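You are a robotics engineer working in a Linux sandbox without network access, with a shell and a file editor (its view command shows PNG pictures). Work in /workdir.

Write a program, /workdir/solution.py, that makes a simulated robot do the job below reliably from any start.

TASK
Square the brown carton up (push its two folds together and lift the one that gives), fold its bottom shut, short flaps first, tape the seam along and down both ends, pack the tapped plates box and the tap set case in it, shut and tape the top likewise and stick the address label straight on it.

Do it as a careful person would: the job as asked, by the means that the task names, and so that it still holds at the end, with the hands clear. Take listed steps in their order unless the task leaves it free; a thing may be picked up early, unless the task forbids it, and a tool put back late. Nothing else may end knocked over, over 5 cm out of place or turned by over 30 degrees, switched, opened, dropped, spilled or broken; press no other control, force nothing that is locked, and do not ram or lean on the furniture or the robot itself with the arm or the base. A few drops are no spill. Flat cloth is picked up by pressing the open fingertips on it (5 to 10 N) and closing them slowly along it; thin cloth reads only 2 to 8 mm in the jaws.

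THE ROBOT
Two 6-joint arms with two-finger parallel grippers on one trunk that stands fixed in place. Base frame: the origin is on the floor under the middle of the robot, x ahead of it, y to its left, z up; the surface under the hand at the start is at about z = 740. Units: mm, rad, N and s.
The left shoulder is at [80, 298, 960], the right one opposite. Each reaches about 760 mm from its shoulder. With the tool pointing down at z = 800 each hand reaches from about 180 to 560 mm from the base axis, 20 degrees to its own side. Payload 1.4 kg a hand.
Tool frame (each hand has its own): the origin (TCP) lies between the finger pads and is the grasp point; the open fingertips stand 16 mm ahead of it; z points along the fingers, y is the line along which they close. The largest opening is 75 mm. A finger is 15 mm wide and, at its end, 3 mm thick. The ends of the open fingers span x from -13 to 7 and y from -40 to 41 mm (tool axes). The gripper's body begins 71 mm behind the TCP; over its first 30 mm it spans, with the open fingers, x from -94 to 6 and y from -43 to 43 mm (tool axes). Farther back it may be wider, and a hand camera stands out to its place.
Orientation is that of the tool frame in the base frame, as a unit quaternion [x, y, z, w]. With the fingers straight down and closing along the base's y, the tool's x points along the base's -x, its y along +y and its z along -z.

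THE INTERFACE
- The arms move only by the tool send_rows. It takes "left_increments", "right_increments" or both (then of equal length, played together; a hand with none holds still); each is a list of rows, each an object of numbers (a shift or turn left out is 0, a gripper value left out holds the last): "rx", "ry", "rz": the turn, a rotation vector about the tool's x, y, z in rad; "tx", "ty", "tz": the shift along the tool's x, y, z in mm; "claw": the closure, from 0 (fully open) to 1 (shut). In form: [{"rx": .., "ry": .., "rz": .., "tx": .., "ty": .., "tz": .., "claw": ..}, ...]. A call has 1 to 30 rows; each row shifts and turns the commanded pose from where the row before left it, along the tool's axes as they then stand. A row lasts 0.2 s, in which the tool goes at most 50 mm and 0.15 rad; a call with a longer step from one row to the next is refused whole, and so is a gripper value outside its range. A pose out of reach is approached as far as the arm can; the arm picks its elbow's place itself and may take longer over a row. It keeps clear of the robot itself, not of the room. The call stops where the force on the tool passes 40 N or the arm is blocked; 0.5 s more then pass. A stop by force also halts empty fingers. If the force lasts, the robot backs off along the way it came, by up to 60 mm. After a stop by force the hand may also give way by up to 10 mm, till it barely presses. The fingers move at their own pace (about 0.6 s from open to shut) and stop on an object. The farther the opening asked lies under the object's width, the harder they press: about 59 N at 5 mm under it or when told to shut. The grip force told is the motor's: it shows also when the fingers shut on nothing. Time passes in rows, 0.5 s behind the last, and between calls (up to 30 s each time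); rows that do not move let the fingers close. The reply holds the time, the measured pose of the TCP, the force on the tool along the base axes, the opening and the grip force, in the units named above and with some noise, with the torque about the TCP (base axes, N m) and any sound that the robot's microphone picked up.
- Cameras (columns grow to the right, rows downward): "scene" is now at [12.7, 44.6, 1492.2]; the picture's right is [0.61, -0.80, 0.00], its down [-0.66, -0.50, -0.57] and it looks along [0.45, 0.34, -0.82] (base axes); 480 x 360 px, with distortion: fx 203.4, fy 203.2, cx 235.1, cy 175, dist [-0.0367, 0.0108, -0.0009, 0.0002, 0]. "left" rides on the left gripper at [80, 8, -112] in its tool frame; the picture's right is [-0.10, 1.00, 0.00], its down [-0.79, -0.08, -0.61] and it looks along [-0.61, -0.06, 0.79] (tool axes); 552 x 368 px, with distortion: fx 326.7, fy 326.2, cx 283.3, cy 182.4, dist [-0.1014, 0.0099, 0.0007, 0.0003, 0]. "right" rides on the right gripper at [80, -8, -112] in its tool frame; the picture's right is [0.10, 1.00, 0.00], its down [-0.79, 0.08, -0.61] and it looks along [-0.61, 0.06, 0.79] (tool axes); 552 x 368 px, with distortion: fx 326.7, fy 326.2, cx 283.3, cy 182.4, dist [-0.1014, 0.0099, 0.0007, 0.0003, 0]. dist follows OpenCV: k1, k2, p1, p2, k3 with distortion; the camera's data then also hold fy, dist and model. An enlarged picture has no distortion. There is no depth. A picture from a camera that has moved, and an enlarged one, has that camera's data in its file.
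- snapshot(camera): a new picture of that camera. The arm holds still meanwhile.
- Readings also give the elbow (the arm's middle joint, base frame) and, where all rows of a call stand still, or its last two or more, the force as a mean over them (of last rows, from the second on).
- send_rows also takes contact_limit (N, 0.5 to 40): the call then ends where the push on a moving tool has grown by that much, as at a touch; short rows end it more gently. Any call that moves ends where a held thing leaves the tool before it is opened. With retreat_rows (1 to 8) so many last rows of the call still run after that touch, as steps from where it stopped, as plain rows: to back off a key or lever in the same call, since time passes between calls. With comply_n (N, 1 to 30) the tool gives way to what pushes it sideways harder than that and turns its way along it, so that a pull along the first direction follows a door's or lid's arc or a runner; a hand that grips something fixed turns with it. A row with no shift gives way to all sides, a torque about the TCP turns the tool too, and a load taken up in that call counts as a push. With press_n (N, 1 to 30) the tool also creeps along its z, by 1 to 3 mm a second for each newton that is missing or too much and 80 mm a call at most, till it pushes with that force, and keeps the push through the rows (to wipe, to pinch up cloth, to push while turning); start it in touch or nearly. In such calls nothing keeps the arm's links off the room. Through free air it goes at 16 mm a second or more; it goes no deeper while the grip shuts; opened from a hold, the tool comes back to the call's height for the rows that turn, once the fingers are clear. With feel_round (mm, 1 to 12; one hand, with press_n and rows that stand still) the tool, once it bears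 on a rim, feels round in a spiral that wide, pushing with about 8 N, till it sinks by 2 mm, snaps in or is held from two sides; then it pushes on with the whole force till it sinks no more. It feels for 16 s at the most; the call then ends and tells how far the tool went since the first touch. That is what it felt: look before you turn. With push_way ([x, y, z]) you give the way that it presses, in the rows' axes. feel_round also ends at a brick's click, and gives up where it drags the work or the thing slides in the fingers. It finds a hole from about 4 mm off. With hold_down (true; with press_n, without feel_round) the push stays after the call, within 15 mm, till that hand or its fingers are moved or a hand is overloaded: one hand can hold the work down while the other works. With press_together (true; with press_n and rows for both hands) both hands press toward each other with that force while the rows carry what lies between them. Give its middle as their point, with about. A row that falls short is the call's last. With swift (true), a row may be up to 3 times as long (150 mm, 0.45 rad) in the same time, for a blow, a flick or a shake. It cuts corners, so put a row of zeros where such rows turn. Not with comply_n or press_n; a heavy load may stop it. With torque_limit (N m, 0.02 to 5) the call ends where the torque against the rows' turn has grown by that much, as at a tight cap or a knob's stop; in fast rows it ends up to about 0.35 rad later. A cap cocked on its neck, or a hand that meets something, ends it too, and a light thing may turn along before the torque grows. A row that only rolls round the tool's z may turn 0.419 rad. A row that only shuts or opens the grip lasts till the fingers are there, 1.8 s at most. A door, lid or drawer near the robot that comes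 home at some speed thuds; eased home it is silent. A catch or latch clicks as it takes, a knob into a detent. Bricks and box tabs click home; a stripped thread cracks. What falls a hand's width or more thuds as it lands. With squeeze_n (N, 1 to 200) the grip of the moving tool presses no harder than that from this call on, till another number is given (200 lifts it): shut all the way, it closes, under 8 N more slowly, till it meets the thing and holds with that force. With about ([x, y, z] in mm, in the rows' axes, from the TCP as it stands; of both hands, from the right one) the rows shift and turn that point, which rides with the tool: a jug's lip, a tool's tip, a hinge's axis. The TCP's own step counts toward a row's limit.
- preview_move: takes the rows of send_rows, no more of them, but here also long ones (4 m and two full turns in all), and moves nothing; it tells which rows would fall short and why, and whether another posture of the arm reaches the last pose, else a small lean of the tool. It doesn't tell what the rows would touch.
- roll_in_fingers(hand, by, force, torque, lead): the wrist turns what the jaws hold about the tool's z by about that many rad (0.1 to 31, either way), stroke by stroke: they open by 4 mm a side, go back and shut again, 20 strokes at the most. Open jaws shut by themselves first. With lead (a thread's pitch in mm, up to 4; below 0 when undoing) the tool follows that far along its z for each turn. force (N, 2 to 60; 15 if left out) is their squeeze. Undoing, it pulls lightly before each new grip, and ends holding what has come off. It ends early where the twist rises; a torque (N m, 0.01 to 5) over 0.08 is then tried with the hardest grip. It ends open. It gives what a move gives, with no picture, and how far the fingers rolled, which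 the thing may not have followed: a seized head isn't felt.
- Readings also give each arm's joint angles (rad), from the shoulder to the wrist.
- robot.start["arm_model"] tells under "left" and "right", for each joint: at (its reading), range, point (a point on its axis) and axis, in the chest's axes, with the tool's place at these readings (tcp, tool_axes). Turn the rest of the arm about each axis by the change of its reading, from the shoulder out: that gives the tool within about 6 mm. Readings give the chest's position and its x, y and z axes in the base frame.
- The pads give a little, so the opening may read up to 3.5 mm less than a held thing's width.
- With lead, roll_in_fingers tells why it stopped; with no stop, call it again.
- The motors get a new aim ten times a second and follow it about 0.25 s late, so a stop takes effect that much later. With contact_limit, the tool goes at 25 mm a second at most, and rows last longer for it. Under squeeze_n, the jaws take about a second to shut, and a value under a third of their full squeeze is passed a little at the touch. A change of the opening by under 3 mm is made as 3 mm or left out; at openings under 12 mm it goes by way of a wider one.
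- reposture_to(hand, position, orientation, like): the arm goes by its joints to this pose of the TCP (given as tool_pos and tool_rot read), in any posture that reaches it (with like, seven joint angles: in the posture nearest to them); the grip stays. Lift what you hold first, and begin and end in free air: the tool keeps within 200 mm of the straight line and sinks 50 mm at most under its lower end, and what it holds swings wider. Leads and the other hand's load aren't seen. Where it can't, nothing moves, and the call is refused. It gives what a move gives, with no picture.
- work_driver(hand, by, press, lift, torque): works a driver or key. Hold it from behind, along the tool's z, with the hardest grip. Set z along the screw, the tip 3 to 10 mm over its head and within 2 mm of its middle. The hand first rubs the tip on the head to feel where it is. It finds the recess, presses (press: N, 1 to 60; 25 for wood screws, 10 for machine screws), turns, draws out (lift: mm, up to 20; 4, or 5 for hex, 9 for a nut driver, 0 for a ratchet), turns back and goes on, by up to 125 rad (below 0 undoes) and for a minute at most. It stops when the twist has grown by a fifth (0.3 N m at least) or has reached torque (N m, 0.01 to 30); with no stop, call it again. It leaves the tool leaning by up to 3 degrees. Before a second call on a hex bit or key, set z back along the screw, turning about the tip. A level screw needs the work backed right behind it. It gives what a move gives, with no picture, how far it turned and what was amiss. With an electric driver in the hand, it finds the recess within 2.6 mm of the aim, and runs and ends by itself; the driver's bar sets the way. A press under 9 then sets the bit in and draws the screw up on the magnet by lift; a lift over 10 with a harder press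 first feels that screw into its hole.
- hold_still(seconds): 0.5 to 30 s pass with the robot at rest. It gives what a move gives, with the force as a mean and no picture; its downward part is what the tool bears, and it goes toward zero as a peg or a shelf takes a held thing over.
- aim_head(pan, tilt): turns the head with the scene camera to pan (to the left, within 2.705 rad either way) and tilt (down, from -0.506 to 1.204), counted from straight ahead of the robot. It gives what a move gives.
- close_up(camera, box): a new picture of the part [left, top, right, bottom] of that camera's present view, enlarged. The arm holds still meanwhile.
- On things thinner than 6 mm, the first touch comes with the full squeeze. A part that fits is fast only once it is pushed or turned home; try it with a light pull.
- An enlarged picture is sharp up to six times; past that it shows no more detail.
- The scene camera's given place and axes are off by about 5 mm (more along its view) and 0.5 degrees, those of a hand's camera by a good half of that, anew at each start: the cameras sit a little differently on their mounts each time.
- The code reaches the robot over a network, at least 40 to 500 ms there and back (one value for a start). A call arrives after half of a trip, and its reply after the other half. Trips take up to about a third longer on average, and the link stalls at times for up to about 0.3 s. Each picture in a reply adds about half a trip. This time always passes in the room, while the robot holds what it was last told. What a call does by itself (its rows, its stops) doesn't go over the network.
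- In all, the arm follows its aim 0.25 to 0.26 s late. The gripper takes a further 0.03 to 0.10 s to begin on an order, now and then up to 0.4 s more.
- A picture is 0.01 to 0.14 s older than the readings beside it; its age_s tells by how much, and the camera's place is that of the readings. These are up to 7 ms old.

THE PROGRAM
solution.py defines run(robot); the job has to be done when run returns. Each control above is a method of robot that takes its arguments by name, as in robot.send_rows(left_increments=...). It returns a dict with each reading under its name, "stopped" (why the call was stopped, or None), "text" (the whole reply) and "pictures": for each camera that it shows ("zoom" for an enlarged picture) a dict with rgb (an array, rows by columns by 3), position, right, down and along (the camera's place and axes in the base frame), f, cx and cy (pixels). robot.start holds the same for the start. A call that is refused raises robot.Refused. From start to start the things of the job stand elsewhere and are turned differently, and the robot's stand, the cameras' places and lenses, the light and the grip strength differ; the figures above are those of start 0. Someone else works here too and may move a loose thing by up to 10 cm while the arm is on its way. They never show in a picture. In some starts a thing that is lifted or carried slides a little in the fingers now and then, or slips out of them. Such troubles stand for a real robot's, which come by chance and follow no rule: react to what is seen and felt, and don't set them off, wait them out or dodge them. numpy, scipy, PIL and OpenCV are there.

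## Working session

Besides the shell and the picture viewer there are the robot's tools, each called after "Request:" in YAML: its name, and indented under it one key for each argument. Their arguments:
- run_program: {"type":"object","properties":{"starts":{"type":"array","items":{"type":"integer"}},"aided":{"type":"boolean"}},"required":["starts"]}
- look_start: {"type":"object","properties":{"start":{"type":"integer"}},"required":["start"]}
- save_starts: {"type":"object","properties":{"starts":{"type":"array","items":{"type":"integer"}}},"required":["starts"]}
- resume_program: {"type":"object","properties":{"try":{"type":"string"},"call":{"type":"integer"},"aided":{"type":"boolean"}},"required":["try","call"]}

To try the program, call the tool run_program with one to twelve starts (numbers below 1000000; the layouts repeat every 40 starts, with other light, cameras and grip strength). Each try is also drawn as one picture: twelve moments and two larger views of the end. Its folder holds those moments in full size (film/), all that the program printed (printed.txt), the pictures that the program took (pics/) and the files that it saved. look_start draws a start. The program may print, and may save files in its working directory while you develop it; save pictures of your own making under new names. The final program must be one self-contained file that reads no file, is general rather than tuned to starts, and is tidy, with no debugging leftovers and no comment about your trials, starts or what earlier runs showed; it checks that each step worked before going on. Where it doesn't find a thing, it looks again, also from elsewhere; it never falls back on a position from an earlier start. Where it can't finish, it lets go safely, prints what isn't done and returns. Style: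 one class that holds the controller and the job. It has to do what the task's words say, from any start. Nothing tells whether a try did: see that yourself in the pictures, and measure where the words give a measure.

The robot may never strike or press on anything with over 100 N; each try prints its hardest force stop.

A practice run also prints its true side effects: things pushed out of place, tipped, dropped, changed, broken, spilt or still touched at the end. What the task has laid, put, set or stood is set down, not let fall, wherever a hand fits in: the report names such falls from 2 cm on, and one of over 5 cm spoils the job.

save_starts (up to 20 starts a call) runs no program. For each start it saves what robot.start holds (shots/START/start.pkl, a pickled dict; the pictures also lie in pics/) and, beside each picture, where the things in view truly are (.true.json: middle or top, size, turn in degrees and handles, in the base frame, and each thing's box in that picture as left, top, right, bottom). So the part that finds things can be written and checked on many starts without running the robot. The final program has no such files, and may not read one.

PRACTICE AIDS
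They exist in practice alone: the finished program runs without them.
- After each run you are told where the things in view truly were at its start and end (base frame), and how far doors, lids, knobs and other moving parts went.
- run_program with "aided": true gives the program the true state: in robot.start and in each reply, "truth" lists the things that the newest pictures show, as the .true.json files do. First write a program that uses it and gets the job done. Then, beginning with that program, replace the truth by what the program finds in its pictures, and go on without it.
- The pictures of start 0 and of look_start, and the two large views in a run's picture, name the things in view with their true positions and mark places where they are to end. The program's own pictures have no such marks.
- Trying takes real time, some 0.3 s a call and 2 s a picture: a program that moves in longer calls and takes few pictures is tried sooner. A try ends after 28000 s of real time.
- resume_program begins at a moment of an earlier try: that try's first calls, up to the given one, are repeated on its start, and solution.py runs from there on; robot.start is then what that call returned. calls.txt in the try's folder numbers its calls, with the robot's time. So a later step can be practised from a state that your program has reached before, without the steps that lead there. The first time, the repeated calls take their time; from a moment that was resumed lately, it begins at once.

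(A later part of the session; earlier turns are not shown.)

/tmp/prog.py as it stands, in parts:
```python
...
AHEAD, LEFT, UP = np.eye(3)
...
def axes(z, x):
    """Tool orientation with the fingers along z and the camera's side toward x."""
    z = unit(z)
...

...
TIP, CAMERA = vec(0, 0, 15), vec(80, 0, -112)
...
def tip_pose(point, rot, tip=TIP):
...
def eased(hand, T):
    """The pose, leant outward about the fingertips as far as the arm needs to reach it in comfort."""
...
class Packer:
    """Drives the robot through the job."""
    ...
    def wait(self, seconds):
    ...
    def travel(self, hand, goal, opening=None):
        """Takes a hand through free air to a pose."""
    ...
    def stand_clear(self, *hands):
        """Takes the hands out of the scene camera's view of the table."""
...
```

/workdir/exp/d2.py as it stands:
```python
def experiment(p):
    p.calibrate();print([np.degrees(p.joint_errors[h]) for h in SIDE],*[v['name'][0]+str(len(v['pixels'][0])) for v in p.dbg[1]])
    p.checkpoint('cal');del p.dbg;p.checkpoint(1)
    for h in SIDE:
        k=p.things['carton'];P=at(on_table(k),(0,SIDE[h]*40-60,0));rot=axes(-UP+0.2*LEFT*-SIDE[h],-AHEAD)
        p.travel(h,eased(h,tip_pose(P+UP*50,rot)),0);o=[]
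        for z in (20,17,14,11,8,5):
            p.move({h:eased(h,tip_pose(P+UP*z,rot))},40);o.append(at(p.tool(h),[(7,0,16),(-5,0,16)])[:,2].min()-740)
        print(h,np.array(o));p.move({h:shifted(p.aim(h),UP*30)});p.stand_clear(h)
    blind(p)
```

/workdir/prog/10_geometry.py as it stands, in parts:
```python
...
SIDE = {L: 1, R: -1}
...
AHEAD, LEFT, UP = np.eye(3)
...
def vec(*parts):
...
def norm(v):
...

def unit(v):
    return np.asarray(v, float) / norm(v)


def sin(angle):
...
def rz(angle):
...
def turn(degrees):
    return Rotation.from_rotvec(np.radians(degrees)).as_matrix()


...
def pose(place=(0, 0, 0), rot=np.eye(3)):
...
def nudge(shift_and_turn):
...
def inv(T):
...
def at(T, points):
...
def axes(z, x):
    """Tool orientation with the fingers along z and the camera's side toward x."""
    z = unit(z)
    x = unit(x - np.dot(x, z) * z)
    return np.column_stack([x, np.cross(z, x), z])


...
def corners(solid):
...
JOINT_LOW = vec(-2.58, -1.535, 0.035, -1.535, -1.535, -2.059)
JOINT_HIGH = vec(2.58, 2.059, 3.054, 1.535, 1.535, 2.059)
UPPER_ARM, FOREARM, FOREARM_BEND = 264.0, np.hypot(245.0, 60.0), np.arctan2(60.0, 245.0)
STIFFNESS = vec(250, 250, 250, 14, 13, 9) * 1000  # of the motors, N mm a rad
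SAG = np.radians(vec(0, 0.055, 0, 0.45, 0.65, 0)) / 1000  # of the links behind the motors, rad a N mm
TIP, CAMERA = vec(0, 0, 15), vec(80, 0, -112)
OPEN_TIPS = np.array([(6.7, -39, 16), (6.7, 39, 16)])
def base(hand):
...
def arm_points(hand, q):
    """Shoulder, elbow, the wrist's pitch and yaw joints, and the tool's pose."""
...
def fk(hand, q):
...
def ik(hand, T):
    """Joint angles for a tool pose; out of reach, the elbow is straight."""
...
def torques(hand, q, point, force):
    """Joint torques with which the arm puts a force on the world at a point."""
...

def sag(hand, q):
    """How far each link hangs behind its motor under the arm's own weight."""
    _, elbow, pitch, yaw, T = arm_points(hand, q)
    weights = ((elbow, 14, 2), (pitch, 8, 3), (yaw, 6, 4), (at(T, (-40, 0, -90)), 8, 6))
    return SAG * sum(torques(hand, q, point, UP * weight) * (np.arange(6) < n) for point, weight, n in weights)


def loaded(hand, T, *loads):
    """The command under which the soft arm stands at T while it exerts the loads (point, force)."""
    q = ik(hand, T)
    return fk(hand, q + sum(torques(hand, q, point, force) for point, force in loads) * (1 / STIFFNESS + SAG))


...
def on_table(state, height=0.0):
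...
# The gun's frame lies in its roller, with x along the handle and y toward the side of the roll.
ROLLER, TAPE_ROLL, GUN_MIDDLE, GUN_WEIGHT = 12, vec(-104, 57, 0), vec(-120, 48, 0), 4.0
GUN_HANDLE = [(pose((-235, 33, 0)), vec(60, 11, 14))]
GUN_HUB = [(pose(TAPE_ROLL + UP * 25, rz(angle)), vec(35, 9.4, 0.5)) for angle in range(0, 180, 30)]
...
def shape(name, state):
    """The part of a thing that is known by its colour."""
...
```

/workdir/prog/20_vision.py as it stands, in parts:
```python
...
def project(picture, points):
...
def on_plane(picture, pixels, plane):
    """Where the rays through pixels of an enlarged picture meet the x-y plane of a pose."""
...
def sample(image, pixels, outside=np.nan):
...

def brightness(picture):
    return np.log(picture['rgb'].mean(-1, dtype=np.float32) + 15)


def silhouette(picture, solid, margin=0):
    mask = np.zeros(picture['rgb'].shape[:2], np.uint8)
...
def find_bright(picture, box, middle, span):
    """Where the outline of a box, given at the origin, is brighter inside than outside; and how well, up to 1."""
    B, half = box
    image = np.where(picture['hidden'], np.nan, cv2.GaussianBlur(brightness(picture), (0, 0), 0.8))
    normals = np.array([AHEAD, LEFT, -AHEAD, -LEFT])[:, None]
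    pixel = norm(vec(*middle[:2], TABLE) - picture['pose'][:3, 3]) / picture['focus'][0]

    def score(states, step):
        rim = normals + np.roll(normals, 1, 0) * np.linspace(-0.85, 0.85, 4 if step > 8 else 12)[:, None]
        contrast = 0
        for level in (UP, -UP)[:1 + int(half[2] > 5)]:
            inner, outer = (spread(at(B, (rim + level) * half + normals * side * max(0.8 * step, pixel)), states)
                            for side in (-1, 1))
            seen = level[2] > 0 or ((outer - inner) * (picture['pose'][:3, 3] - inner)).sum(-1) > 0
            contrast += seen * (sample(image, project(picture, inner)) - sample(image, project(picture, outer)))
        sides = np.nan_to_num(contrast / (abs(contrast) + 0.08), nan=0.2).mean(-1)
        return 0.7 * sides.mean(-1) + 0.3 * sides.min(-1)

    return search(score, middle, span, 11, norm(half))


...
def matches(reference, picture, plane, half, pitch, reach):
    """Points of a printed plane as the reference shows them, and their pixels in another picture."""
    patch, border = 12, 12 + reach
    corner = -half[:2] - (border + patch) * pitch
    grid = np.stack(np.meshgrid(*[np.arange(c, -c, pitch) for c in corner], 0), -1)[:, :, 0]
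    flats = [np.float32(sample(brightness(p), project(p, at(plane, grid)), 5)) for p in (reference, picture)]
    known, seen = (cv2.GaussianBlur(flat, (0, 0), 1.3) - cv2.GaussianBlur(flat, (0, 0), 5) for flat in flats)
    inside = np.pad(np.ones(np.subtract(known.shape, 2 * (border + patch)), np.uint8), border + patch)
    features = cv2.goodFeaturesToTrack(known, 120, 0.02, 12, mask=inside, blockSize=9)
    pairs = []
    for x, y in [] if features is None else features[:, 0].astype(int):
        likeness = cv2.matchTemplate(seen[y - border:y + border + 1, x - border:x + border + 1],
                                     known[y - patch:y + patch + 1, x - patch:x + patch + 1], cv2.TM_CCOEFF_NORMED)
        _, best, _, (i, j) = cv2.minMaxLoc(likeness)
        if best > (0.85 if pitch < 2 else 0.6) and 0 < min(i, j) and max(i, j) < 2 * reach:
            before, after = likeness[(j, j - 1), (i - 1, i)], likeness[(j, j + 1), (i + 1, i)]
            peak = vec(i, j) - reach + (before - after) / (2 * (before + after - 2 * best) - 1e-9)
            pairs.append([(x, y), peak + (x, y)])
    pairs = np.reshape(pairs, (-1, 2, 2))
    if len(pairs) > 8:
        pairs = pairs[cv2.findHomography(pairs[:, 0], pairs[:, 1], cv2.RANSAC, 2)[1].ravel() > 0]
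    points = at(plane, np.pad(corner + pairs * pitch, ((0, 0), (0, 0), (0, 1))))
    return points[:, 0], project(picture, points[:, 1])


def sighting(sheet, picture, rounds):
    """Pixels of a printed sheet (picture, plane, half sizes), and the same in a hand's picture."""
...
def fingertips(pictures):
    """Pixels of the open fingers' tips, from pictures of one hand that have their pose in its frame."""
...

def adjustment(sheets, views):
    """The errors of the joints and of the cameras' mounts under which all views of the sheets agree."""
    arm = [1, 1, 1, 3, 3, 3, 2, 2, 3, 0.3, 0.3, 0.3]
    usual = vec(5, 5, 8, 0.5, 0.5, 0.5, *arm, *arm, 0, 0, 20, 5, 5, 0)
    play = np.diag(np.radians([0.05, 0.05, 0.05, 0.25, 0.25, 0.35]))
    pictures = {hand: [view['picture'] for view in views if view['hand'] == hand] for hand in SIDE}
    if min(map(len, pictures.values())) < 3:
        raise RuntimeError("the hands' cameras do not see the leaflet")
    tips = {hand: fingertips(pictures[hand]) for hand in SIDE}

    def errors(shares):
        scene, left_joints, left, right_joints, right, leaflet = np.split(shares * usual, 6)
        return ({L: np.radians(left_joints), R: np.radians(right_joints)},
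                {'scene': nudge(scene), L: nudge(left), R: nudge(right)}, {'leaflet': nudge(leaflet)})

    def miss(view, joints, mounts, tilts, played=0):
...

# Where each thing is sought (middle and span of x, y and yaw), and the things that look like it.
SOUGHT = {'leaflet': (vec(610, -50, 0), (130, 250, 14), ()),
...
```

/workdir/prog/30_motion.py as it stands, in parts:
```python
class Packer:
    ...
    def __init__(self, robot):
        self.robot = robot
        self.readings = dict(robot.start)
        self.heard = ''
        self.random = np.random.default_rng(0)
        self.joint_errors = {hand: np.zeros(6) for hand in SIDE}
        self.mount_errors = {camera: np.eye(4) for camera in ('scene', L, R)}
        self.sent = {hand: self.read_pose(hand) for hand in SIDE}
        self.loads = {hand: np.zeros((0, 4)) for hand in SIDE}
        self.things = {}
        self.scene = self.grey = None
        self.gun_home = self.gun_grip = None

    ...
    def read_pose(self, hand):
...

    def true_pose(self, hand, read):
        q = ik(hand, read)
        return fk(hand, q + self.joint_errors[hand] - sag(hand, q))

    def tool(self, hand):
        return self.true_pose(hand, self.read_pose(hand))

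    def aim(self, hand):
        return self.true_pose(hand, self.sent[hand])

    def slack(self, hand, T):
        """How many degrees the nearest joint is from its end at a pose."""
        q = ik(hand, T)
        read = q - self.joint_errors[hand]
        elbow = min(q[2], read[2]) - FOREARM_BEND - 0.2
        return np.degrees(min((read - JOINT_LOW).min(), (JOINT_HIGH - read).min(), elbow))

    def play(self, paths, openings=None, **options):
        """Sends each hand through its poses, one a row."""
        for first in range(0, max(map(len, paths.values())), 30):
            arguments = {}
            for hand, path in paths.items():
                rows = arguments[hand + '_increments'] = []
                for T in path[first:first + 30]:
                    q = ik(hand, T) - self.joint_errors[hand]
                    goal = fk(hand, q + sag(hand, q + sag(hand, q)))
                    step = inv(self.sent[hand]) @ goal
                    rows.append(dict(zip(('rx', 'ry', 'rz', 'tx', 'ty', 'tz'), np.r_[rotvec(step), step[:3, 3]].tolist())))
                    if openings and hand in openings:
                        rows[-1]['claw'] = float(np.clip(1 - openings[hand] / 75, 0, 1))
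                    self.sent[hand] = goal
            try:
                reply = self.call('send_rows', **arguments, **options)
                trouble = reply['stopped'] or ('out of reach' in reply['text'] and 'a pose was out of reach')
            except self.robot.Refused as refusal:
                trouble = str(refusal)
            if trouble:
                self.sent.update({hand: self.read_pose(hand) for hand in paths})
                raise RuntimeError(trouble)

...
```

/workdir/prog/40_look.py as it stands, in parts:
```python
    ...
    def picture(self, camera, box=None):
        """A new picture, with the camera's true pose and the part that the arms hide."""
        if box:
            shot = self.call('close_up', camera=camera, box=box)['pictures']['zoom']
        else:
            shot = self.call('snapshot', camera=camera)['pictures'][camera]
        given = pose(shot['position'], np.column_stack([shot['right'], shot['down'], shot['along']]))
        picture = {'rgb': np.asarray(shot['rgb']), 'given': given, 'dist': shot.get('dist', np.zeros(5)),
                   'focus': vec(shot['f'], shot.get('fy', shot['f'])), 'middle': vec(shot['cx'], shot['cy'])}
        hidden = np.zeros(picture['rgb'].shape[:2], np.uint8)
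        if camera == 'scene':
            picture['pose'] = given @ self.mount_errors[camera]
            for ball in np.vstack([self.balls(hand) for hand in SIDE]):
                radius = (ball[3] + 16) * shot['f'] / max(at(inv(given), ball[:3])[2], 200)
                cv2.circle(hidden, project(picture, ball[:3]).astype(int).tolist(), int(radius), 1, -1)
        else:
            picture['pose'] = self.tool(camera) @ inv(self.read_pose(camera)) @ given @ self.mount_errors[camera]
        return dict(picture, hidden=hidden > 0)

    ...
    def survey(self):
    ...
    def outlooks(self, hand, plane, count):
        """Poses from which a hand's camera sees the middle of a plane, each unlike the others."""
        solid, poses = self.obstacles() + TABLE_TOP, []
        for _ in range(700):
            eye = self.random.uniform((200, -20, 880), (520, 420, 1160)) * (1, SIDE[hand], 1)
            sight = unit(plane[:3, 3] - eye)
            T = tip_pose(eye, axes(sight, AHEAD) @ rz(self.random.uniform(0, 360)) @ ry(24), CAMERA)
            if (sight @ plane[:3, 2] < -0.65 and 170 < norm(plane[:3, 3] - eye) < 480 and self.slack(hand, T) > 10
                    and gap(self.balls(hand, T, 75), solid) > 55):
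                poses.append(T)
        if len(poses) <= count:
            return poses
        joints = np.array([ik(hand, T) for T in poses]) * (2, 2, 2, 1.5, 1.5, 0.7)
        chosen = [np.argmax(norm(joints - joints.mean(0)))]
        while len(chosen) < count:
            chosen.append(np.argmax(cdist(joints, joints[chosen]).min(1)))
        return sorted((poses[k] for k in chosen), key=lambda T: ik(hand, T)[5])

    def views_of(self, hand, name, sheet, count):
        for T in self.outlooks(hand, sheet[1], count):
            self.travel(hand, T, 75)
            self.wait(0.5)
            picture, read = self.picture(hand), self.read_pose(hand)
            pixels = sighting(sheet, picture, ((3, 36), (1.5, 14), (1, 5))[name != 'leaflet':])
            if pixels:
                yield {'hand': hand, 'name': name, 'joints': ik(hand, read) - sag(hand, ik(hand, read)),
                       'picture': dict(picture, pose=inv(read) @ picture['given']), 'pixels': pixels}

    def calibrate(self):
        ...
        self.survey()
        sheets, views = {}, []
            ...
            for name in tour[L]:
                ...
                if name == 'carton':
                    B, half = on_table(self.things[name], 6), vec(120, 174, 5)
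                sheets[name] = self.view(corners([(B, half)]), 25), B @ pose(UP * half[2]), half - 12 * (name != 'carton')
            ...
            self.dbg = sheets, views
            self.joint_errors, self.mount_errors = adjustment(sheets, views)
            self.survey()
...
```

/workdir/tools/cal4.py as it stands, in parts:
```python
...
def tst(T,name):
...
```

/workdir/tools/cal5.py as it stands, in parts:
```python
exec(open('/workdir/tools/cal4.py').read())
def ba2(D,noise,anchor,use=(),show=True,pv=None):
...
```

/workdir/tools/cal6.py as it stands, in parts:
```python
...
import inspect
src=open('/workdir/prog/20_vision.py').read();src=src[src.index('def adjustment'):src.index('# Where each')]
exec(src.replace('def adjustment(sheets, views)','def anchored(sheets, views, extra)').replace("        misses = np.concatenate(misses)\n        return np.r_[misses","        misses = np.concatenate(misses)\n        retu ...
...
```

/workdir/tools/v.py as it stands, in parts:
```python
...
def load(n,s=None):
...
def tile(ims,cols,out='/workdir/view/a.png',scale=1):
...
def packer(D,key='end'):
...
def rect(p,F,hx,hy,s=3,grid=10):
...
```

```bash
cd /workdir && python3 - <<'EOF'
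p='/workdir/prog/20_vision.py';s=open(p).read()
s=s.replace('''def brightness(picture):
    return np.log(picture['rgb'].mean(-1, dtype=np.float32) + 15)


''','')
s=s.replace("cv2.GaussianBlur(brightness(picture), (0, 0), 0.8)","cv2.GaussianBlur(np.log(picture['rgb'].mean(-1) + 15), (0, 0), 0.8)")
s=s.replace("    flats = [np.float32(sample(brightness(p), project(p, at(plane, grid)), 5)) for p in (reference, picture)]\n","    flats = [sample(np.log(np.float32(p['rgb'][..., 2]) + 15), project(p, at(plane, grid)), 5)\n             for p in (reference, picture)]\n")
s=s.replace("arm = [1, 1, 1, 3, 3, 3, 2, 2, 3, 0.3, 0.3, 0.3]","arm = [4, 4, 4, 1, 1, 0.3] + [1, 1, 1, 3, 3, 3] + [2, 2, 3, 0.3, 0.3, 0.3]")
s=s.replace('''        scene, left_joints, left, right_joints, right, leaflet = np.split(shares * usual, 6)
        return ({L: np.radians(left_joints), R: np.radians(right_joints)},
                {'scene': nudge(scene), L: nudge(left), R: nudge(right)}, {'leaflet': nudge(leaflet)})
''','''        return dict(zip(USUAL_ERRORS, shares.reshape(-1, 6) * list(USUAL_ERRORS.values())))
''')
a=s.index("def adjustment");b=s.index("# Where each thing is sought")
s=s[:a]+'''# How far things usually are from where they are read: six joints, or a shift and a turn.
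USUAL_ERRORS = {'scene camera': (5, 5, 8, 0.5, 0.5, 0.5), 'leaflet': (0, 0, 20, 5, 5, 0),
                **{hand + ' base': (4, 4, 4, 1, 1, 0) for hand in SIDE},
                **{hand + ' joints': (1, 1, 1, 3, 3, 3) for hand in SIDE},
                **{hand + ' camera': (2, 2, 3, 0.3, 0.3, 0.3) for hand in SIDE}}
PLAY = np.radians([0.05, 0.05, 0.05, 0.2, 0.2, 0.35])


def true_tool(hand, q, errors):
    """The pose of the tool at the motors' readings q."""
    stand = pose(base(hand)) @ nudge(errors[hand + ' base']) @ pose(-base(hand))
    return stand @ fk(hand, q + np.radians(errors[hand + ' joints']) - sag(hand, q))


def adjustment(sheets, views):
    """The errors of the arms and of the cameras' mounts under which all views of the sheets agree."""
    pictures = {hand: [view['picture'] for view in views if view['hand'] == hand] for hand in SIDE}
    if min(map(len, pictures.values())) < 3:
        raise RuntimeError("the hands' cameras do not see the leaflet")
    tips = {hand: fingertips(pictures[hand]) for hand in SIDE}

    def errors_of(shares):
        return dict(zip(USUAL_ERRORS, shares.reshape(-1, 6) * list(USUAL_ERRORS.values())))

    def miss(view, errors, played=0):
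        hand, picture, (there, here) = view['hand'], view['picture'], view['pixels']
        reference, plane, _ = sheets[view['name']]
        points = on_plane(dict(reference, pose=reference['given'] @ nudge(errors['scene camera'])), there,
                          plane @ nudge(errors.get(view['name'], np.zeros(6))))
        camera = true_tool(hand, view['joints'] + played, errors) @ picture['pose'] @ nudge(errors[hand + ' camera'])
        return (project(dict(picture, pose=camera), points) - here).ravel() * 9 / np.sqrt(len(here) + 30)

    def misfit(shares):
        errors = errors_of(shares)
        misses = [project(dict(first, pose=first['pose'] @ nudge(errors[hand + ' camera'])), OPEN_TIPS) - tips[hand]
                  for hand, (first, *_) in pictures.items()]
        for view, effect in zip(views, effects):
            whole = miss(view, errors)
            played = np.linalg.solve(effect @ effect.T + np.eye(6), effect @ whole)
            misses += [whole - played @ effect, played]
        misses = np.concatenate(misses, None)
        return np.r_[misses / (1 + misses ** 2) ** 0.25, shares]

    shares = np.zeros(6 * len(USUAL_ERRORS))
    for _ in range(2):
        guess = errors_of(shares)
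        effects = [[miss(view, guess, step) for step in np.diag(PLAY)] - miss(view, guess) for view in views]
        fit = least_squares(misfit, shares, ftol=1e-2)
        shares = fit.x
    print('cost %.1f' % (fit.cost / len(views)), len(views))
    if fit.cost > 100 * len(views):
        raise RuntimeError('the cameras do not agree')
    return errors_of(shares)


'''+s[b:]
open(p,'w').write(s)
p='/workdir/prog/30_motion.py';s=open(p).read()
s=s.replace('''        self.joint_errors = {hand: np.zeros(6) for hand in SIDE}
        self.mount_errors = {camera: np.eye(4) for camera in ('scene', L, R)}
''','''        self.errors = {part: np.zeros(6) for part in USUAL_ERRORS}
''')
a=s.index("    def true_pose");b=s.index("    def play")
s=s[:a]+'''    def tool(self, hand):
        return true_tool(hand, ik(hand, self.read_pose(hand)), self.errors)

    def aim(self, hand):
        return true_tool(hand, ik(hand, self.sent[hand]), self.errors)

    def motors(self, hand, T):
        """The motors' readings at which the tool has a pose."""
        q = ik(hand, inv(stand(hand, self.errors)) @ T) - np.radians(self.errors[hand + ' joints'])
        return q + sag(hand, q)

    def slack(self, hand, T):
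        """How many degrees the nearest joint is from its end at a pose."""
        q = ik(hand, inv(stand(hand, self.errors)) @ T) - np.radians(self.errors[hand + ' joints'])
        return np.degrees(min((q - JOINT_LOW).min(), (JOINT_HIGH - q).min(), q[2] - FOREARM_BEND - 0.2)) - 1

'''+s[b:]
s=s.replace('''                    q = ik(hand, T) - self.joint_errors[hand]
                    goal = fk(hand, q + sag(hand, q + sag(hand, q)))
''','''                    goal = fk(hand, self.motors(hand, T))
''')
open(p,'w').write(s)
p='/workdir/prog/20_vision.py';s=open(p).read()
s=s.replace('''def true_tool(hand, q, errors):
    """The pose of the tool at the motors' readings q."""
    stand = pose(base(hand)) @ nudge(errors[hand + ' base']) @ pose(-base(hand))
    return stand @''','''def stand(hand, errors):
    return pose(base(hand)) @ nudge(errors[hand + ' base']) @ pose(-base(hand))


def true_tool(hand, q, errors):
    """The pose of the tool at the motors' readings q."""
    return stand(hand, errors) @''')
open(p,'w').write(s)
p='/workdir/prog/40_look.py';s=open(p).read()
s=s.replace("given @ self.mount_errors[camera]","given @ nudge(self.errors[camera + ' camera'])").replace("ik(hand, read) - sag(hand, ik(hand, read))","ik(hand, read)").replace("self.joint_errors, self.mount_errors = adj","self.errors = adj")
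s=s.replace("on_table(self.things[name], 6), vec(120, 174, 5)","on_table(self.things[name], 6), vec(120, 174, 6)")
open(p,'w').write(s)
p='/workdir/prog/10_geometry.py';s=open(p).read()
s=s.replace("return Rotation.from_rotvec(np.radians(degrees)).as_matrix()","return cv2.Rodrigues(np.radians(degrees))[0]")
s=s.replace('''def unit(v):''','''def cross(a, b):
    return a[..., (1, 2, 0)] * b[..., (2, 0, 1)] - a[..., (2, 0, 1)] * b[..., (1, 2, 0)]


def unit(v):''').replace("np.cross(","cross(")
a=s.index("def sag");b=s.index("def loaded")
s=s[:a]+'''def sag(hand, q):
    """How far each link hangs behind its motor under the arm's own weight."""
    _, elbow, pitch, _, T = arm_points(hand, q)
    arm = 14 * (norm((elbow - base(hand))[:2]) * np.sign(q[1]) + norm((pitch - base(hand))[:2]))
    return SAG * (torques(hand, q, at(T, (-42, 0, -123)), UP * 14) - arm * np.eye(6)[1])


'''.replace("    _, elbow, pitch, _, T = arm_points(hand, q)\n    arm = 14 * (norm((elbow - base(hand))[:2]) * np.sign(q[1]) + norm((pitch - base(hand))[:2]))\n","    arm = 14 * (2 * UPPER_ARM * np.sin(q[1]) + FOREARM * np.sin(q[1] + q[2] - FOREARM_BEND))\n").replace("at(T, (-42","at(fk(hand, q), (-42")+s[b:]
s=s.replace("vec(0, 0.055, 0, 0.45, 0.65, 0)","vec(0, 0.04, 0.04, 0.35, 0.35, 0)")
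open(p,'w').write(s)
EOF
python3 - <<'EOF'
exec(open('/workdir/tools/v.py').read())
ims=[]
for s in (3,5):
    D=load(42,s);st=pickle.loads(D['saved']['cal'][1]);sheets,views=st['dbg'];H=[q for q in D['pics'] if q['camera']!='scene'][14:]
    for q in H[:3]+H[-3:]:
        r=sighting(sheets['carton'],q,((1.5,14),(1,5)));im=q['rgb'].copy();print(r and len(r[0]),end=' ')
        for u in (r[1] if r else []):cv2.circle(im,tuple(u.round().astype(int)),5,(0,255,0),2)
        ims.append(im)
tile(ims,4,scale=.7)
# gun geometry
D=load(42,3);true=pickle.load(open('/tmp/true3.pkl','rb'));ims=[]
for s in (0,3,5):
    D=load(42,s);true=pickle.load(open('/tmp/true%d.pkl'%s,'rb'));g=D['pics'][-3]['truth']['red tape gun'];q=D['pics'][7];q['pose']=q['given']@true[1]['scene']
    for z in (785,794):ims.append(rect(q,pose((*g['handles'][0][:2],z),rz(g['yaw']))@pose((90,20,0)),170,70,2))
tile(ims,2,'/workdir/view/b.png')
EOF
```

```text
8 None None None None 6 12 None 8 None 5 8 
```

View /workdir/view/a.png

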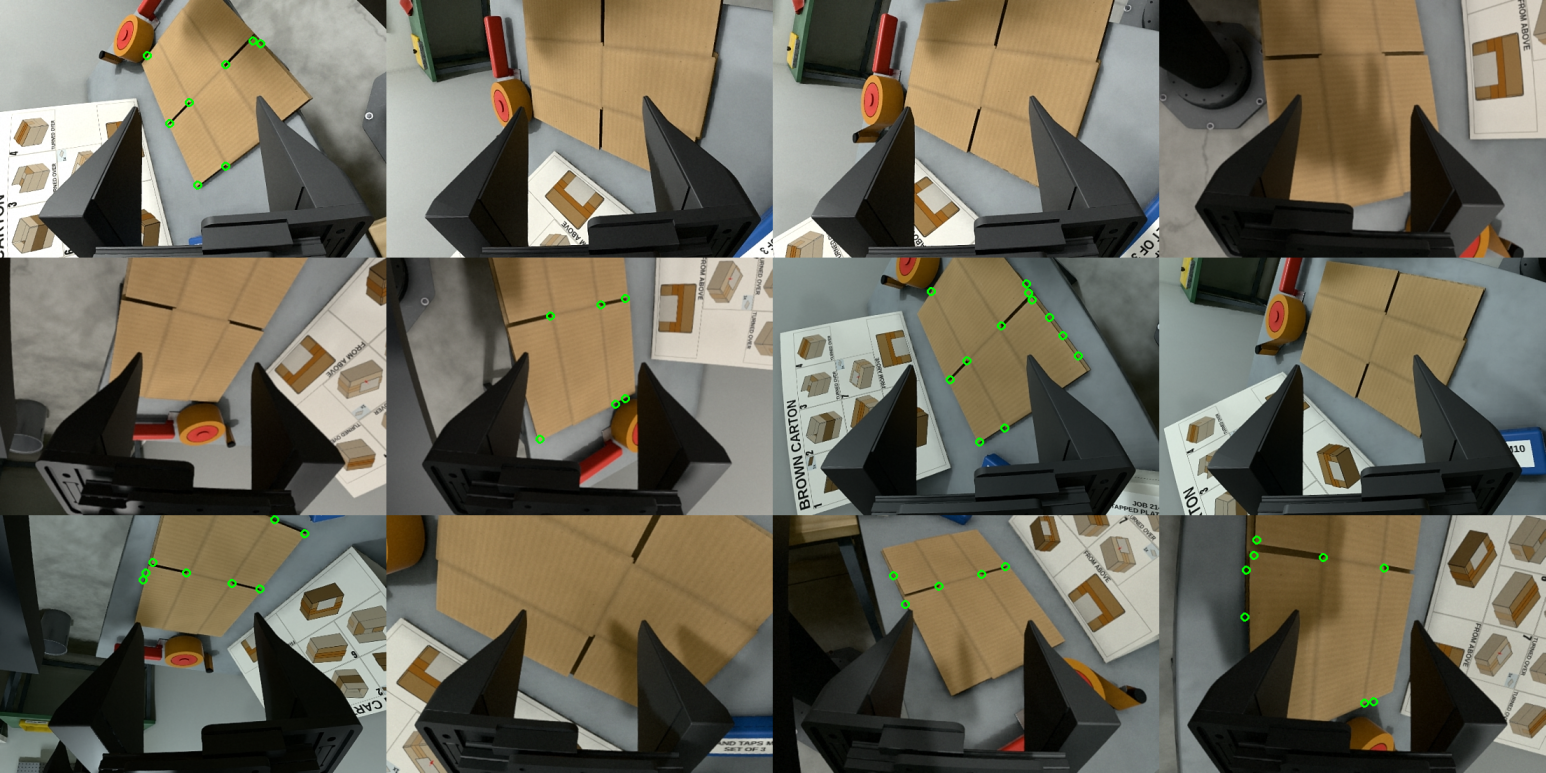

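View /workdir/view/b.png

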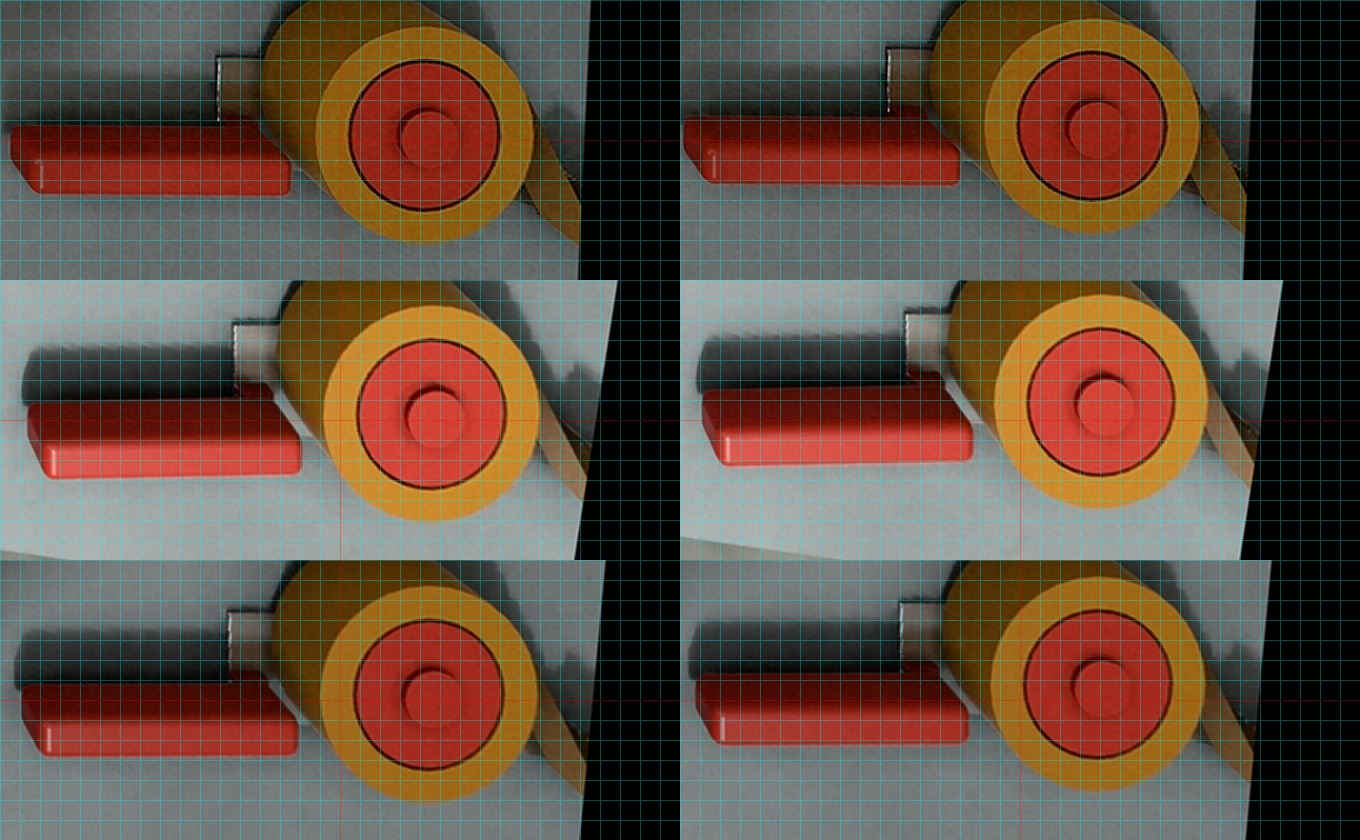

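```bash
cd /workdir && python3 - <<'EOF'
p='/workdir/prog/10_geometry.py';s=open(p).read()
s=s.replace("vec(-104, 57, 0)","vec(-109, 58, 0)").replace("vec(60, 11, 14)","vec(64, 11, 15)")
open(p,'w').write(s)
p='/workdir/prog/40_look.py';s=open(p).read()
a=s.index("    def views_of")
s=s[:a]+'''    def views_from(self, hand, T, sheets):
        """What a hand's camera sees of the printed sheets from a pose."""
        self.travel(hand, T, 75)
        self.wait(0.5)
        picture, read = self.picture(hand), self.read_pose(hand)
        rounds = ((3, 36), (1.5, 8), (1, 5)) if len(sheets) == 1 else ((1.2, 16), (0.8, 5))
        seen = {name: pixels for name, sheet in sheets.items() if (pixels := sighting(sheet, picture, rounds))}
        return [{'hand': hand, 'joints': ik(hand, read), 'seen': seen,
                 'picture': dict(picture, pose=inv(read) @ picture['given'])}] if seen else []

    def calibrate(self):
        """Finds the errors of the arms and the cameras' mounts from printed things that all the cameras see."""
        self.survey()
        sheets, views = {}, []
        for tour in ({'leaflet': 7}, {'label': 4, 'tap set case': 4}):
            for name in tour:
                B, half = shape(name, self.things[name])[0]
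                sheets[name] = self.view(corners([(B, half)]), 15), B @ pose(UP * half[2]), half - 8
            for hand in SIDE:
                poses = [T for name, count in tour.items() for T in self.outlooks(hand, sheets[name][1], count)]
                for T in sorted(poses, key=lambda T: ik(hand, T)[5]):
                    views += self.views_from(hand, T, sheets)
                self.stand_clear(hand)
            self.dbg = sheets, views
            self.errors = adjustment(sheets, views)
            self.survey()
            errors(self)
'''
s=s.replace("        return sorted((poses[k] for k in chosen), key=lambda T: ik(hand, T)[5])","        return [poses[k] for k in chosen]").replace("(200, -20, 880), (520, 420, 1160)","(200, -100, 880), (560, 420, 1160)").replace("< -0.65 and 170","< -0.55 and 150").replace("range(700)","range(1000)")
open(p,'w').write(s)
EOF
sed -i 's/\[np.degrees(p.joint_errors\[h\]) for h in SIDE\],\*\[v\[.name.\]\[0\]+str(len(v\[.pixels.\]\[0\])) for v in p.dbg\[1\]\]/*[v["hand"][0]+":"+"".join(k[1]+str(len(a[0])) for k,a in v["seen"].items()) for v in p.dbg[1]]/; s/(0,SIDE\[h\]\*40-60,0)/(0,SIDE[h]*150,0)/; s/(20,17,14,11,8,5)/(14,11,8,5,2)/' exp/d2.py; ./build exp/d2.py
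```

```text
(no output)
```

Request:
run_program:
  starts: [0,3,5]
  aided: true

```text
start 0: the program ran to its end; ended at 106 s after 62 calls; force stops 0; side effects: none; picture: runs/043_start0/film.png
truly, at the start (base frame, mm): brown carton middle [467.0, 84.0, 742.0], turned -106.0 degrees; tapped plates box middle [304.0, 335.0, 762.0], turned 59.0 degrees; brown carton inside top [429.0, 95.0, 813.0], turned -106.0 degrees; tap set case middle [484.0, 260.0, 754.0], turned 171.0 degrees; address label middle [638.0, 216.0, 815.0], turned -59.0 degrees; brown carton back bottom flap middle [350.0, -28.0, 751.0], turned to 0.0 degrees (shut 90.0, open 0.0); brown carton back wall middle [429.0, -51.0, 751.0], turned to 178.0 degrees (shut 90.0, open 0.0); brown carton front bottom flap middle [389.0, 106.0, 742.0], turned to 0.0 degrees (shut 90.0, open 0.0); brown carton left bottom flap middle [401.0, 134.0, 748.0], turned to 0.0 degrees (shut 90.0, open 0.0); brown carton back top flap middle [507.0, -73.0, 751.0], turned to 0.0 degrees (shut 90.0, open 0.0); brown carton left wall middle [475.0, 113.0, 748.0], turned to 2.0 degrees (shut 90.0, open 0.0); thick washer middle [213.0, 501.0, 774.0], turned 0.0 degrees; brown carton front top flap middle [545.0, 61.0, 742.0], turned to 0.0 degrees (shut 90.0, open 0.0); brown carton left top flap middle [550.0, 92.0, 748.0], turned to 0.0 degrees (shut 90.0, open 0.0); jig parts board middle [183.0, 615.0, 759.0], turned 0.0 degrees; label feeder middle [660.0, 229.0, 777.0], turned -59.0 degrees
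truly, at the end (base frame, mm): tapped plates box middle [304.0, 335.0, 762.0], turned 59.0 degrees; brown carton inside top [429.0, 95.0, 813.0], turned -106.0 degrees; tap set case middle [484.0, 260.0, 754.0], turned 171.0 degrees; address label middle [638.0, 216.0, 815.0], turned -59.0 degrees; thick washer middle [213.0, 501.0, 774.0], turned 0.0 degrees; knurled thumb nut middle [213.0, 558.0, 773.0], turned 0.0 degrees; thick washer middle [153.0, 501.0, 774.0], turned 0.0 degrees; knurled thumb nut middle [153.0, 558.0, 773.0], turned 0.0 degrees; drill bush middle [213.0, 615.0, 759.0], turned 0.0 degrees; jig parts board middle [183.0, 615.0, 759.0], turned 0.0 degrees; red tape gun middle [500.0, -362.0, 769.0], turned 2.0 degrees; jig base middle [-17.0, 545.0, 780.0], turned 0.0 degrees; bush plate middle [-17.0, 695.0, 761.0], turned 0.0 degrees; plate rest middle [-17.0, 695.0, 748.0], turned 0.0 degrees
truly, parts that move: brown carton back bottom flap turns from 90 (shut) to 0 (open) degrees: 0 at the start, 0 to 0 on the way, 0 at the end; brown carton back wall turns from 90 (shut) to 0 (open) degrees: 178 at the start, 178 to 178 on the way, 178 at the end; brown carton front bottom flap turns from 90 (shut) to 0 (open) degrees: 0 at the start, 0 to 0 on the way, 0 at the end; brown carton left bottom flap turns from 90 (shut) to 0 (open) degrees: 0 at the start, 0 to 0 on the way, 0 at the end; brown carton back top flap turns from 90 (shut) to 0 (open) degrees: 0 at the start, 0 to 0 on the way, 0 at the end; brown carton left wall turns from 90 (shut) to 0 (open) degrees: 2 at the start, 2 to 2 on the way, 2 at the end; brown carton front top flap turns from 90 (shut) to 0 (open) degrees: 0 at the start, 0 to 0 on the way, 0 at the end; brown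 carton left top flap turns from 90 (shut) to 0 (open) degrees: 0 at the start, 0 to 0 on the way, 0 at the end
Traceback (most recent call last):
  File "solution.py", line 925, in run
    experiment(p)
    ~~~~~~~~~~^^^
  File "solution.py", line 959, in experiment
    p.calibrate();print(*[v["hand"][0]+":"+"".join(k[1]+str(len(a[0])) for k,a in v["seen"].items()) for v in p.dbg[1]])
    ~~~~~~~~~~~^^
  File "solution.py", line 860, in calibrate
    self.errors = adjustment(sheets, views)
                  ~~~~~~~~~~^^^^^^^^^^^^^^^
  File "solution.py", line 562, in adjustment
    effects = [[miss(view, guess, step) for step in np.diag(PLAY)] - miss(view, guess) for view in views]
                ~~~~^^^^^^^^^^^^^^^^^^^
  File "solution.py", line 541, in miss
    hand, picture, (there, here) = view['hand'], view['picture'], view['pixels']
                                                                  ~~~~^^^^^^^^^^
KeyError: 'pixels'

calls 62 pics 29 cpu 6

start 3: the program ran to its end; ended at 114 s after 62 calls; force stops 0; side effects: none; picture: runs/043_start3/film.png
truly, at the start (base frame, mm): brown carton middle [389.0, -120.0, 742.0], turned -83.0 degrees; tapped plates box middle [368.0, 230.0, 762.0], turned 86.0 degrees; brown carton inside top [349.0, -125.0, 813.0], turned -83.0 degrees; tap set case middle [467.0, 98.0, 754.0], turned -8.0 degrees; address label middle [495.0, 268.0, 815.0], turned -94.0 degrees; knurled thumb nut middle [213.0, 508.0, 773.0], turned 0.0 degrees; thick washer middle [213.0, 451.0, 774.0], turned 0.0 degrees; brown carton left bottom flap middle [308.0, -100.0, 748.0], turned to 0.0 degrees (shut 90.0, open 0.0); brown carton front bottom flap middle [308.0, -130.0, 742.0], turned to 0.0 degrees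 (shut 90.0, open 0.0); jig parts board middle [183.0, 565.0, 759.0], turned 0.0 degrees; brown carton left wall middle [385.0, -90.0, 748.0], turned to 2.0 degrees (shut 90.0, open 0.0); brown carton left top flap middle [462.0, -81.0, 748.0], turned to 0.0 degrees (shut 90.0, open 0.0); brown carton back bottom flap middle [325.0, -269.0, 751.0], turned to 0.0 degrees (shut 90.0, open 0.0); brown carton front top flap middle [469.0, -110.0, 742.0], turned to 0.0 degrees (shut 90.0, open 0.0); brown carton back wall middle [406.0, -259.0, 751.0], turned to 178.0 degrees (shut 90.0, open 0.0); brown carton back top flap middle [486.0, -249.0, 751.0], turned to 0.0 degrees (shut 90.0, open 0.0)
truly, at the end (base frame, mm): tapped plates box middle [368.0, 230.0, 762.0], turned 86.0 degrees; brown carton inside top [349.0, -125.0, 813.0], turned -83.0 degrees; tap set case middle [467.0, 98.0, 754.0], turned -8.0 degrees; address label middle [495.0, 268.0, 815.0], turned -94.0 degrees; knurled thumb nut middle [213.0, 508.0, 773.0], turned 0.0 degrees; thick washer middle [213.0, 451.0, 774.0], turned 0.0 degrees; knurled thumb nut middle [153.0, 508.0, 773.0], turned 0.0 degrees; drill bush middle [213.0, 565.0, 759.0], turned 0.0 degrees; jig parts board middle [183.0, 565.0, 759.0], turned 0.0 degrees; brown carton back bottom flap middle [325.0, -269.0, 751.0], turned to 0.0 degrees (shut 90.0, open 0.0); red tape gun middle [488.0, -427.0, 769.0], turned 9.0 degrees; brown carton right wall middle [409.0, -289.0, 744.0], turned to 2.0 degrees (shut 90.0, open 0.0); brown carton back wall middle [406.0, -259.0, 751.0], turned to 178.0 degrees (shut 90.0, open 0.0); jig base middle [-17.0, 495.0, 780.0], turned 0.0 degrees; bush plate middle [-17.0, 645.0, 761.0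], turned 0.0 degrees; plate rest middle [-17.0, 645.0, 748.0], turned 0.0 degrees
truly, parts that move: brown carton left bottom flap turns from 90 (shut) to 0 (open) degrees: 0 at the start, 0 to 0 on the way, 0 at the end; brown carton front bottom flap turns from 90 (shut) to 0 (open) degrees: 0 at the start, 0 to 0 on the way, 0 at the end; brown carton left wall turns from 90 (shut) to 0 (open) degrees: 2 at the start, 2 to 2 on the way, 2 at the end; brown carton left top flap turns from 90 (shut) to 0 (open) degrees: 0 at the start, 0 to 0 on the way, 0 at the end; brown carton back bottom flap turns from 90 (shut) to 0 (open) degrees: 0 at the start, 0 to 0 on the way, 0 at the end; brown carton front top flap turns from 90 (shut) to 0 (open) degrees: 0 at the start, 0 to 0 on the way, 0 at the end; brown carton back wall turns from 90 (shut) to 0 (open) degrees: 178 at the start, 178 to 178 on the way, 178 at the end; brown carton back top flap turns from 90 (shut) to 0 (open) degrees: 0 at the start, 0 to 0 on the way, 0 at the end
Traceback (most recent call last):
  File "solution.py", line 925, in run
    experiment(p)
    ~~~~~~~~~~^^^
  File "solution.py", line 959, in experiment
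    p.calibrate();print(*[v["hand"][0]+":"+"".join(k[1]+str(len(a[0])) for k,a in v["seen"].items()) for v in p.dbg[1]])
    ~~~~~~~~~~~^^
  File "solution.py", line 860, in calibrate
    self.errors = adjustment(sheets, views)
                  ~~~~~~~~~~^^^^^^^^^^^^^^^
  File "solution.py", line 562, in adjustment
    effects = [[miss(view, guess, step) for step in np.diag(PLAY)] - miss(view, guess) for view in views]
                ~~~~^^^^^^^^^^^^^^^^^^^
  File "solution.py", line 541, in miss
    hand, picture, (there, here) = view['hand'], view['picture'], view['pixels']
                                                                  ~~~~^^^^^^^^^^
KeyError: 'pixels'

calls 62 pics 29 cpu 6

start 5: the program ran to its end; ended at 98 s after 62 calls; force stops 0; side effects: none; picture: runs/043_start5/film.png
truly, at the start (base frame, mm): brown carton middle [443.0, -65.0, 742.0], turned -84.0 degrees; tapped plates box middle [319.0, 178.0, 762.0], turned 157.0 degrees; brown carton inside top [404.0, -69.0, 813.0], turned -84.0 degrees; tap set case middle [498.0, 132.0, 754.0], turned 133.0 degrees; address label middle [625.0, 240.0, 815.0], turned -73.0 degrees; brown carton left bottom flap middle [363.0, -44.0, 748.0], turned to 0.0 degrees (shut 90.0, open 0.0); brown carton front bottom flap middle [363.0, -74.0, 742.0], turned to 0.0 degrees (shut 90.0, open 0.0); brown carton back bottom flap middle [378.0, -213.0, 751.0], turned to 0.0 degrees (shut 90.0, open 0.0); brown carton left wall middle [440.0, -35.0, 748.0], turned to 2.0 degrees (shut 90.0, open 0.0); label feeder middle [650.0, 247.0, 777.0], turned -73.0 degrees; brown carton back wall middle [459.0, -204.0, 751.0], turned to 178.0 degrees (shut 90.0, open 0.0); brown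 carton left top flap middle [517.0, -26.0, 748.0], turned to 0.0 degrees (shut 90.0, open 0.0); brown carton front top flap middle [524.0, -56.0, 742.0], turned to 0.0 degrees (shut 90.0, open 0.0); brown carton back top flap middle [540.0, -195.0, 751.0], turned to 0.0 degrees (shut 90.0, open 0.0); knurled thumb nut middle [153.0, 508.0, 773.0], turned 0.0 degrees; red tape gun middle [478.0, -390.0, 769.0], turned 6.0 degrees
truly, at the end (base frame, mm): brown carton middle [443.0, -65.0, 742.0], turned -84.0 degrees; tapped plates box middle [319.0, 178.0, 762.0], turned 157.0 degrees; brown carton inside top [404.0, -69.0, 813.0], turned -84.0 degrees; tap set case middle [498.0, 132.0, 754.0], turned 133.0 degrees; address label middle [625.0, 240.0, 815.0], turned -73.0 degrees; knurled thumb nut middle [213.0, 508.0, 773.0], turned 0.0 degrees; thick washer middle [213.0, 451.0, 774.0], turned 0.0 degrees; knurled thumb nut middle [153.0, 508.0, 773.0], turned 0.0 degrees; drill bush middle [213.0, 565.0, 759.0], turned 0.0 degrees; jig parts board middle [183.0, 565.0, 759.0], turned 0.0 degrees; red tape gun middle [478.0, -390.0, 769.0], turned 6.0 degrees; jig base middle [-17.0, 495.0, 780.0], turned 0.0 degrees; brown carton right bottom flap middle [386.0, -243.0, 744.0], turned to -0.0 degrees (shut 90.0, open 0.0); brown carton back bottom flap middle [378.0, -213.0, 751.0], turned to 0.0 degrees (shut 90.0, open 0.0); bush plate middle [-17.0, 645.0, 761.0], turned 0.0 degrees; plate rest middle [-17.0, 645.0, 748.0], turned 0.0 degrees
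truly, parts that move: brown carton left bottom flap turns from 90 (shut) to 0 (open) degrees: 0 at the start, 0 to 0 on the way, 0 at the end; brown carton front bottom flap turns from 90 (shut) to 0 (open) degrees: 0 at the start, 0 to 0 on the way, 0 at the end; brown carton back bottom flap turns from 90 (shut) to 0 (open) degrees: 0 at the start, 0 to 0 on the way, 0 at the end; brown carton left wall turns from 90 (shut) to 0 (open) degrees: 2 at the start, 2 to 2 on the way, 2 at the end; brown carton back wall turns from 90 (shut) to 0 (open) degrees: 178 at the start, 178 to 178 on the way, 178 at the end; brown carton left top flap turns from 90 (shut) to 0 (open) degrees: 0 at the start, 0 to 0 on the way, 0 at the end; brown carton front top flap turns from 90 (shut) to 0 (open) degrees: 0 at the start, 0 to 0 on the way, 0 at the end; brown carton back top flap turns from 90 (shut) to 0 (open) degrees: 0 at the start, 0 to 0 on the way, 0 at the end
Traceback (most recent call last):
  File "solution.py", line 925, in run
    experiment(p)
    ~~~~~~~~~~^^^
  File "solution.py", line 959, in experiment
    p.calibrate();print(*[v["hand"][0]+":"+"".join(k[1]+str(len(a[0])) for k,a in v["seen"].items()) for v in p.dbg[1]])
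    ~~~~~~~~~~~^^
  File "solution.py", line 860, in calibrate
    self.errors = adjustment(sheets, views)
                  ~~~~~~~~~~^^^^^^^^^^^^^^^
  File "solution.py", line 562, in adjustment
    effects = [[miss(view, guess, step) for step in np.diag(PLAY)] - miss(view, guess) for view in views]
                ~~~~^^^^^^^^^^^^^^^^^^^
  File "solution.py", line 541, in miss
    hand, picture, (there, here) = view['hand'], view['picture'], view['pixels']
                                                                  ~~~~^^^^^^^^^^
KeyError: 'pixels'

calls 62 pics 29 cpu 6
```

```bash
cd /workdir && cat > tools/cal6.py <<'EOF'
exec(open('/workdir/tools/cal4.py').read())
src=open('/workdir/prog/20_vision.py').read();src=src[src.index('def adjustment'):src.index('# Where each')].replace("print('cost","('cost")
exec(src);exec(src.replace('def adjustment(sheets, views)','def anchored(sheets, views, extra)').replace("return np.r_[misses","return np.r_[extra(errors), misses"))
def anchor(D):
    p=packer(D,'cal');sheets,views=p.dbg;T=[q for q in D['pics'] if q['n']<=D['saved']['cal'][0]][-1]['truth']
    q0=sheets['leaflet'][0];cam=lambda m:dict(q0,pose=q0['given']@nudge(m['scene camera']));N=[n for n in list(p.things)[1:]];X=np.array([tst(T,n)-(5*(n=='gun'),-1*(n=='gun'),0) for n in N]);uv=project(cam(p.errors),[vec(*p.things[n][:2],tst(T,n)[2]) for n in N])
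    return p,cam,anchored(sheets,views,lambda m:(project(cam(m),X)-uv).ravel()*1.5)
def compare(cam,free,true,show=True):
    A=[]
    for h in SIDE:
        o=[]
        for P in ((300,50,750),(480,100,750),(420,380,770),(400,-30,920),(500,0,860)):
            P=vec(*P)*(1,SIDE[h],1);seen=on_plane(cam(free),project(cam(true),P),pose(P));T=eased(h,tip_pose(seen,axes(-UP-.3*SIDE[h]*LEFT,-AHEAD)))
            q=Packer.motors(type('X',(),{'errors':free}),h,T);o.append(at(true_tool(h,q,true),TIP)-P)
        if show:print('  ',h[0],*o,true[h+' base'][:5])
        A+=o
    return norm(np.array(A)).mean()
EOF
python3 - <<'EOF'
exec(open('/workdir/tools/cal6.py').read())
for s in (0,3,5):
    D=load(43,s);p,cam,true=anchor(D);compare(cam,p.errors,true);print(true['scene camera'],p.errors['scene camera'])
EOF
```

```text
Traceback (most recent call last):
  File "<stdin>", line 3, in <module>
  File "<string>", line 5, in anchor
  File "<string>", line 22, in packer
KeyError: 'cal'
```

```bash
cd /workdir && python3 - <<'EOF'
p='/workdir/prog/20_vision.py';s=open(p).read()
a=s.index("    def miss(view");b=s.index("    def misfit(shares)")
s=s[:a]+'''    def miss(view, errors, played=0):
        hand, picture = view['hand'], view['picture']
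        camera = true_tool(hand, view['joints'] + played, errors) @ picture['pose'] @ nudge(errors[hand + ' camera'])
        misses = []
        for name, (there, here) in view['seen'].items():
            reference, plane, _ = sheets[name]
            points = on_plane(dict(reference, pose=reference['given'] @ nudge(errors['scene camera'])), there,
                              plane @ nudge(errors.get(name, np.zeros(6))))
            misses.append((project(dict(picture, pose=camera), points) - here) * 9 / np.sqrt(len(here) + 30))
        return np.concatenate(misses, None)

'''+s[b:]
open(p,'w').write(s)
EOF
python3 - <<'EOF'
exec(open('/workdir/tools/v.py').read())
p=packer(load(43,0));t=time.time();print(adjustment(*p.dbg)['scene camera'],time.time()-t)
EOF
./build exp/d2.py
```

```text
cost 6.2 14
[-1.  -4.7  2.2  0.2 -0.2  0.3] 1.5899202823638916
```

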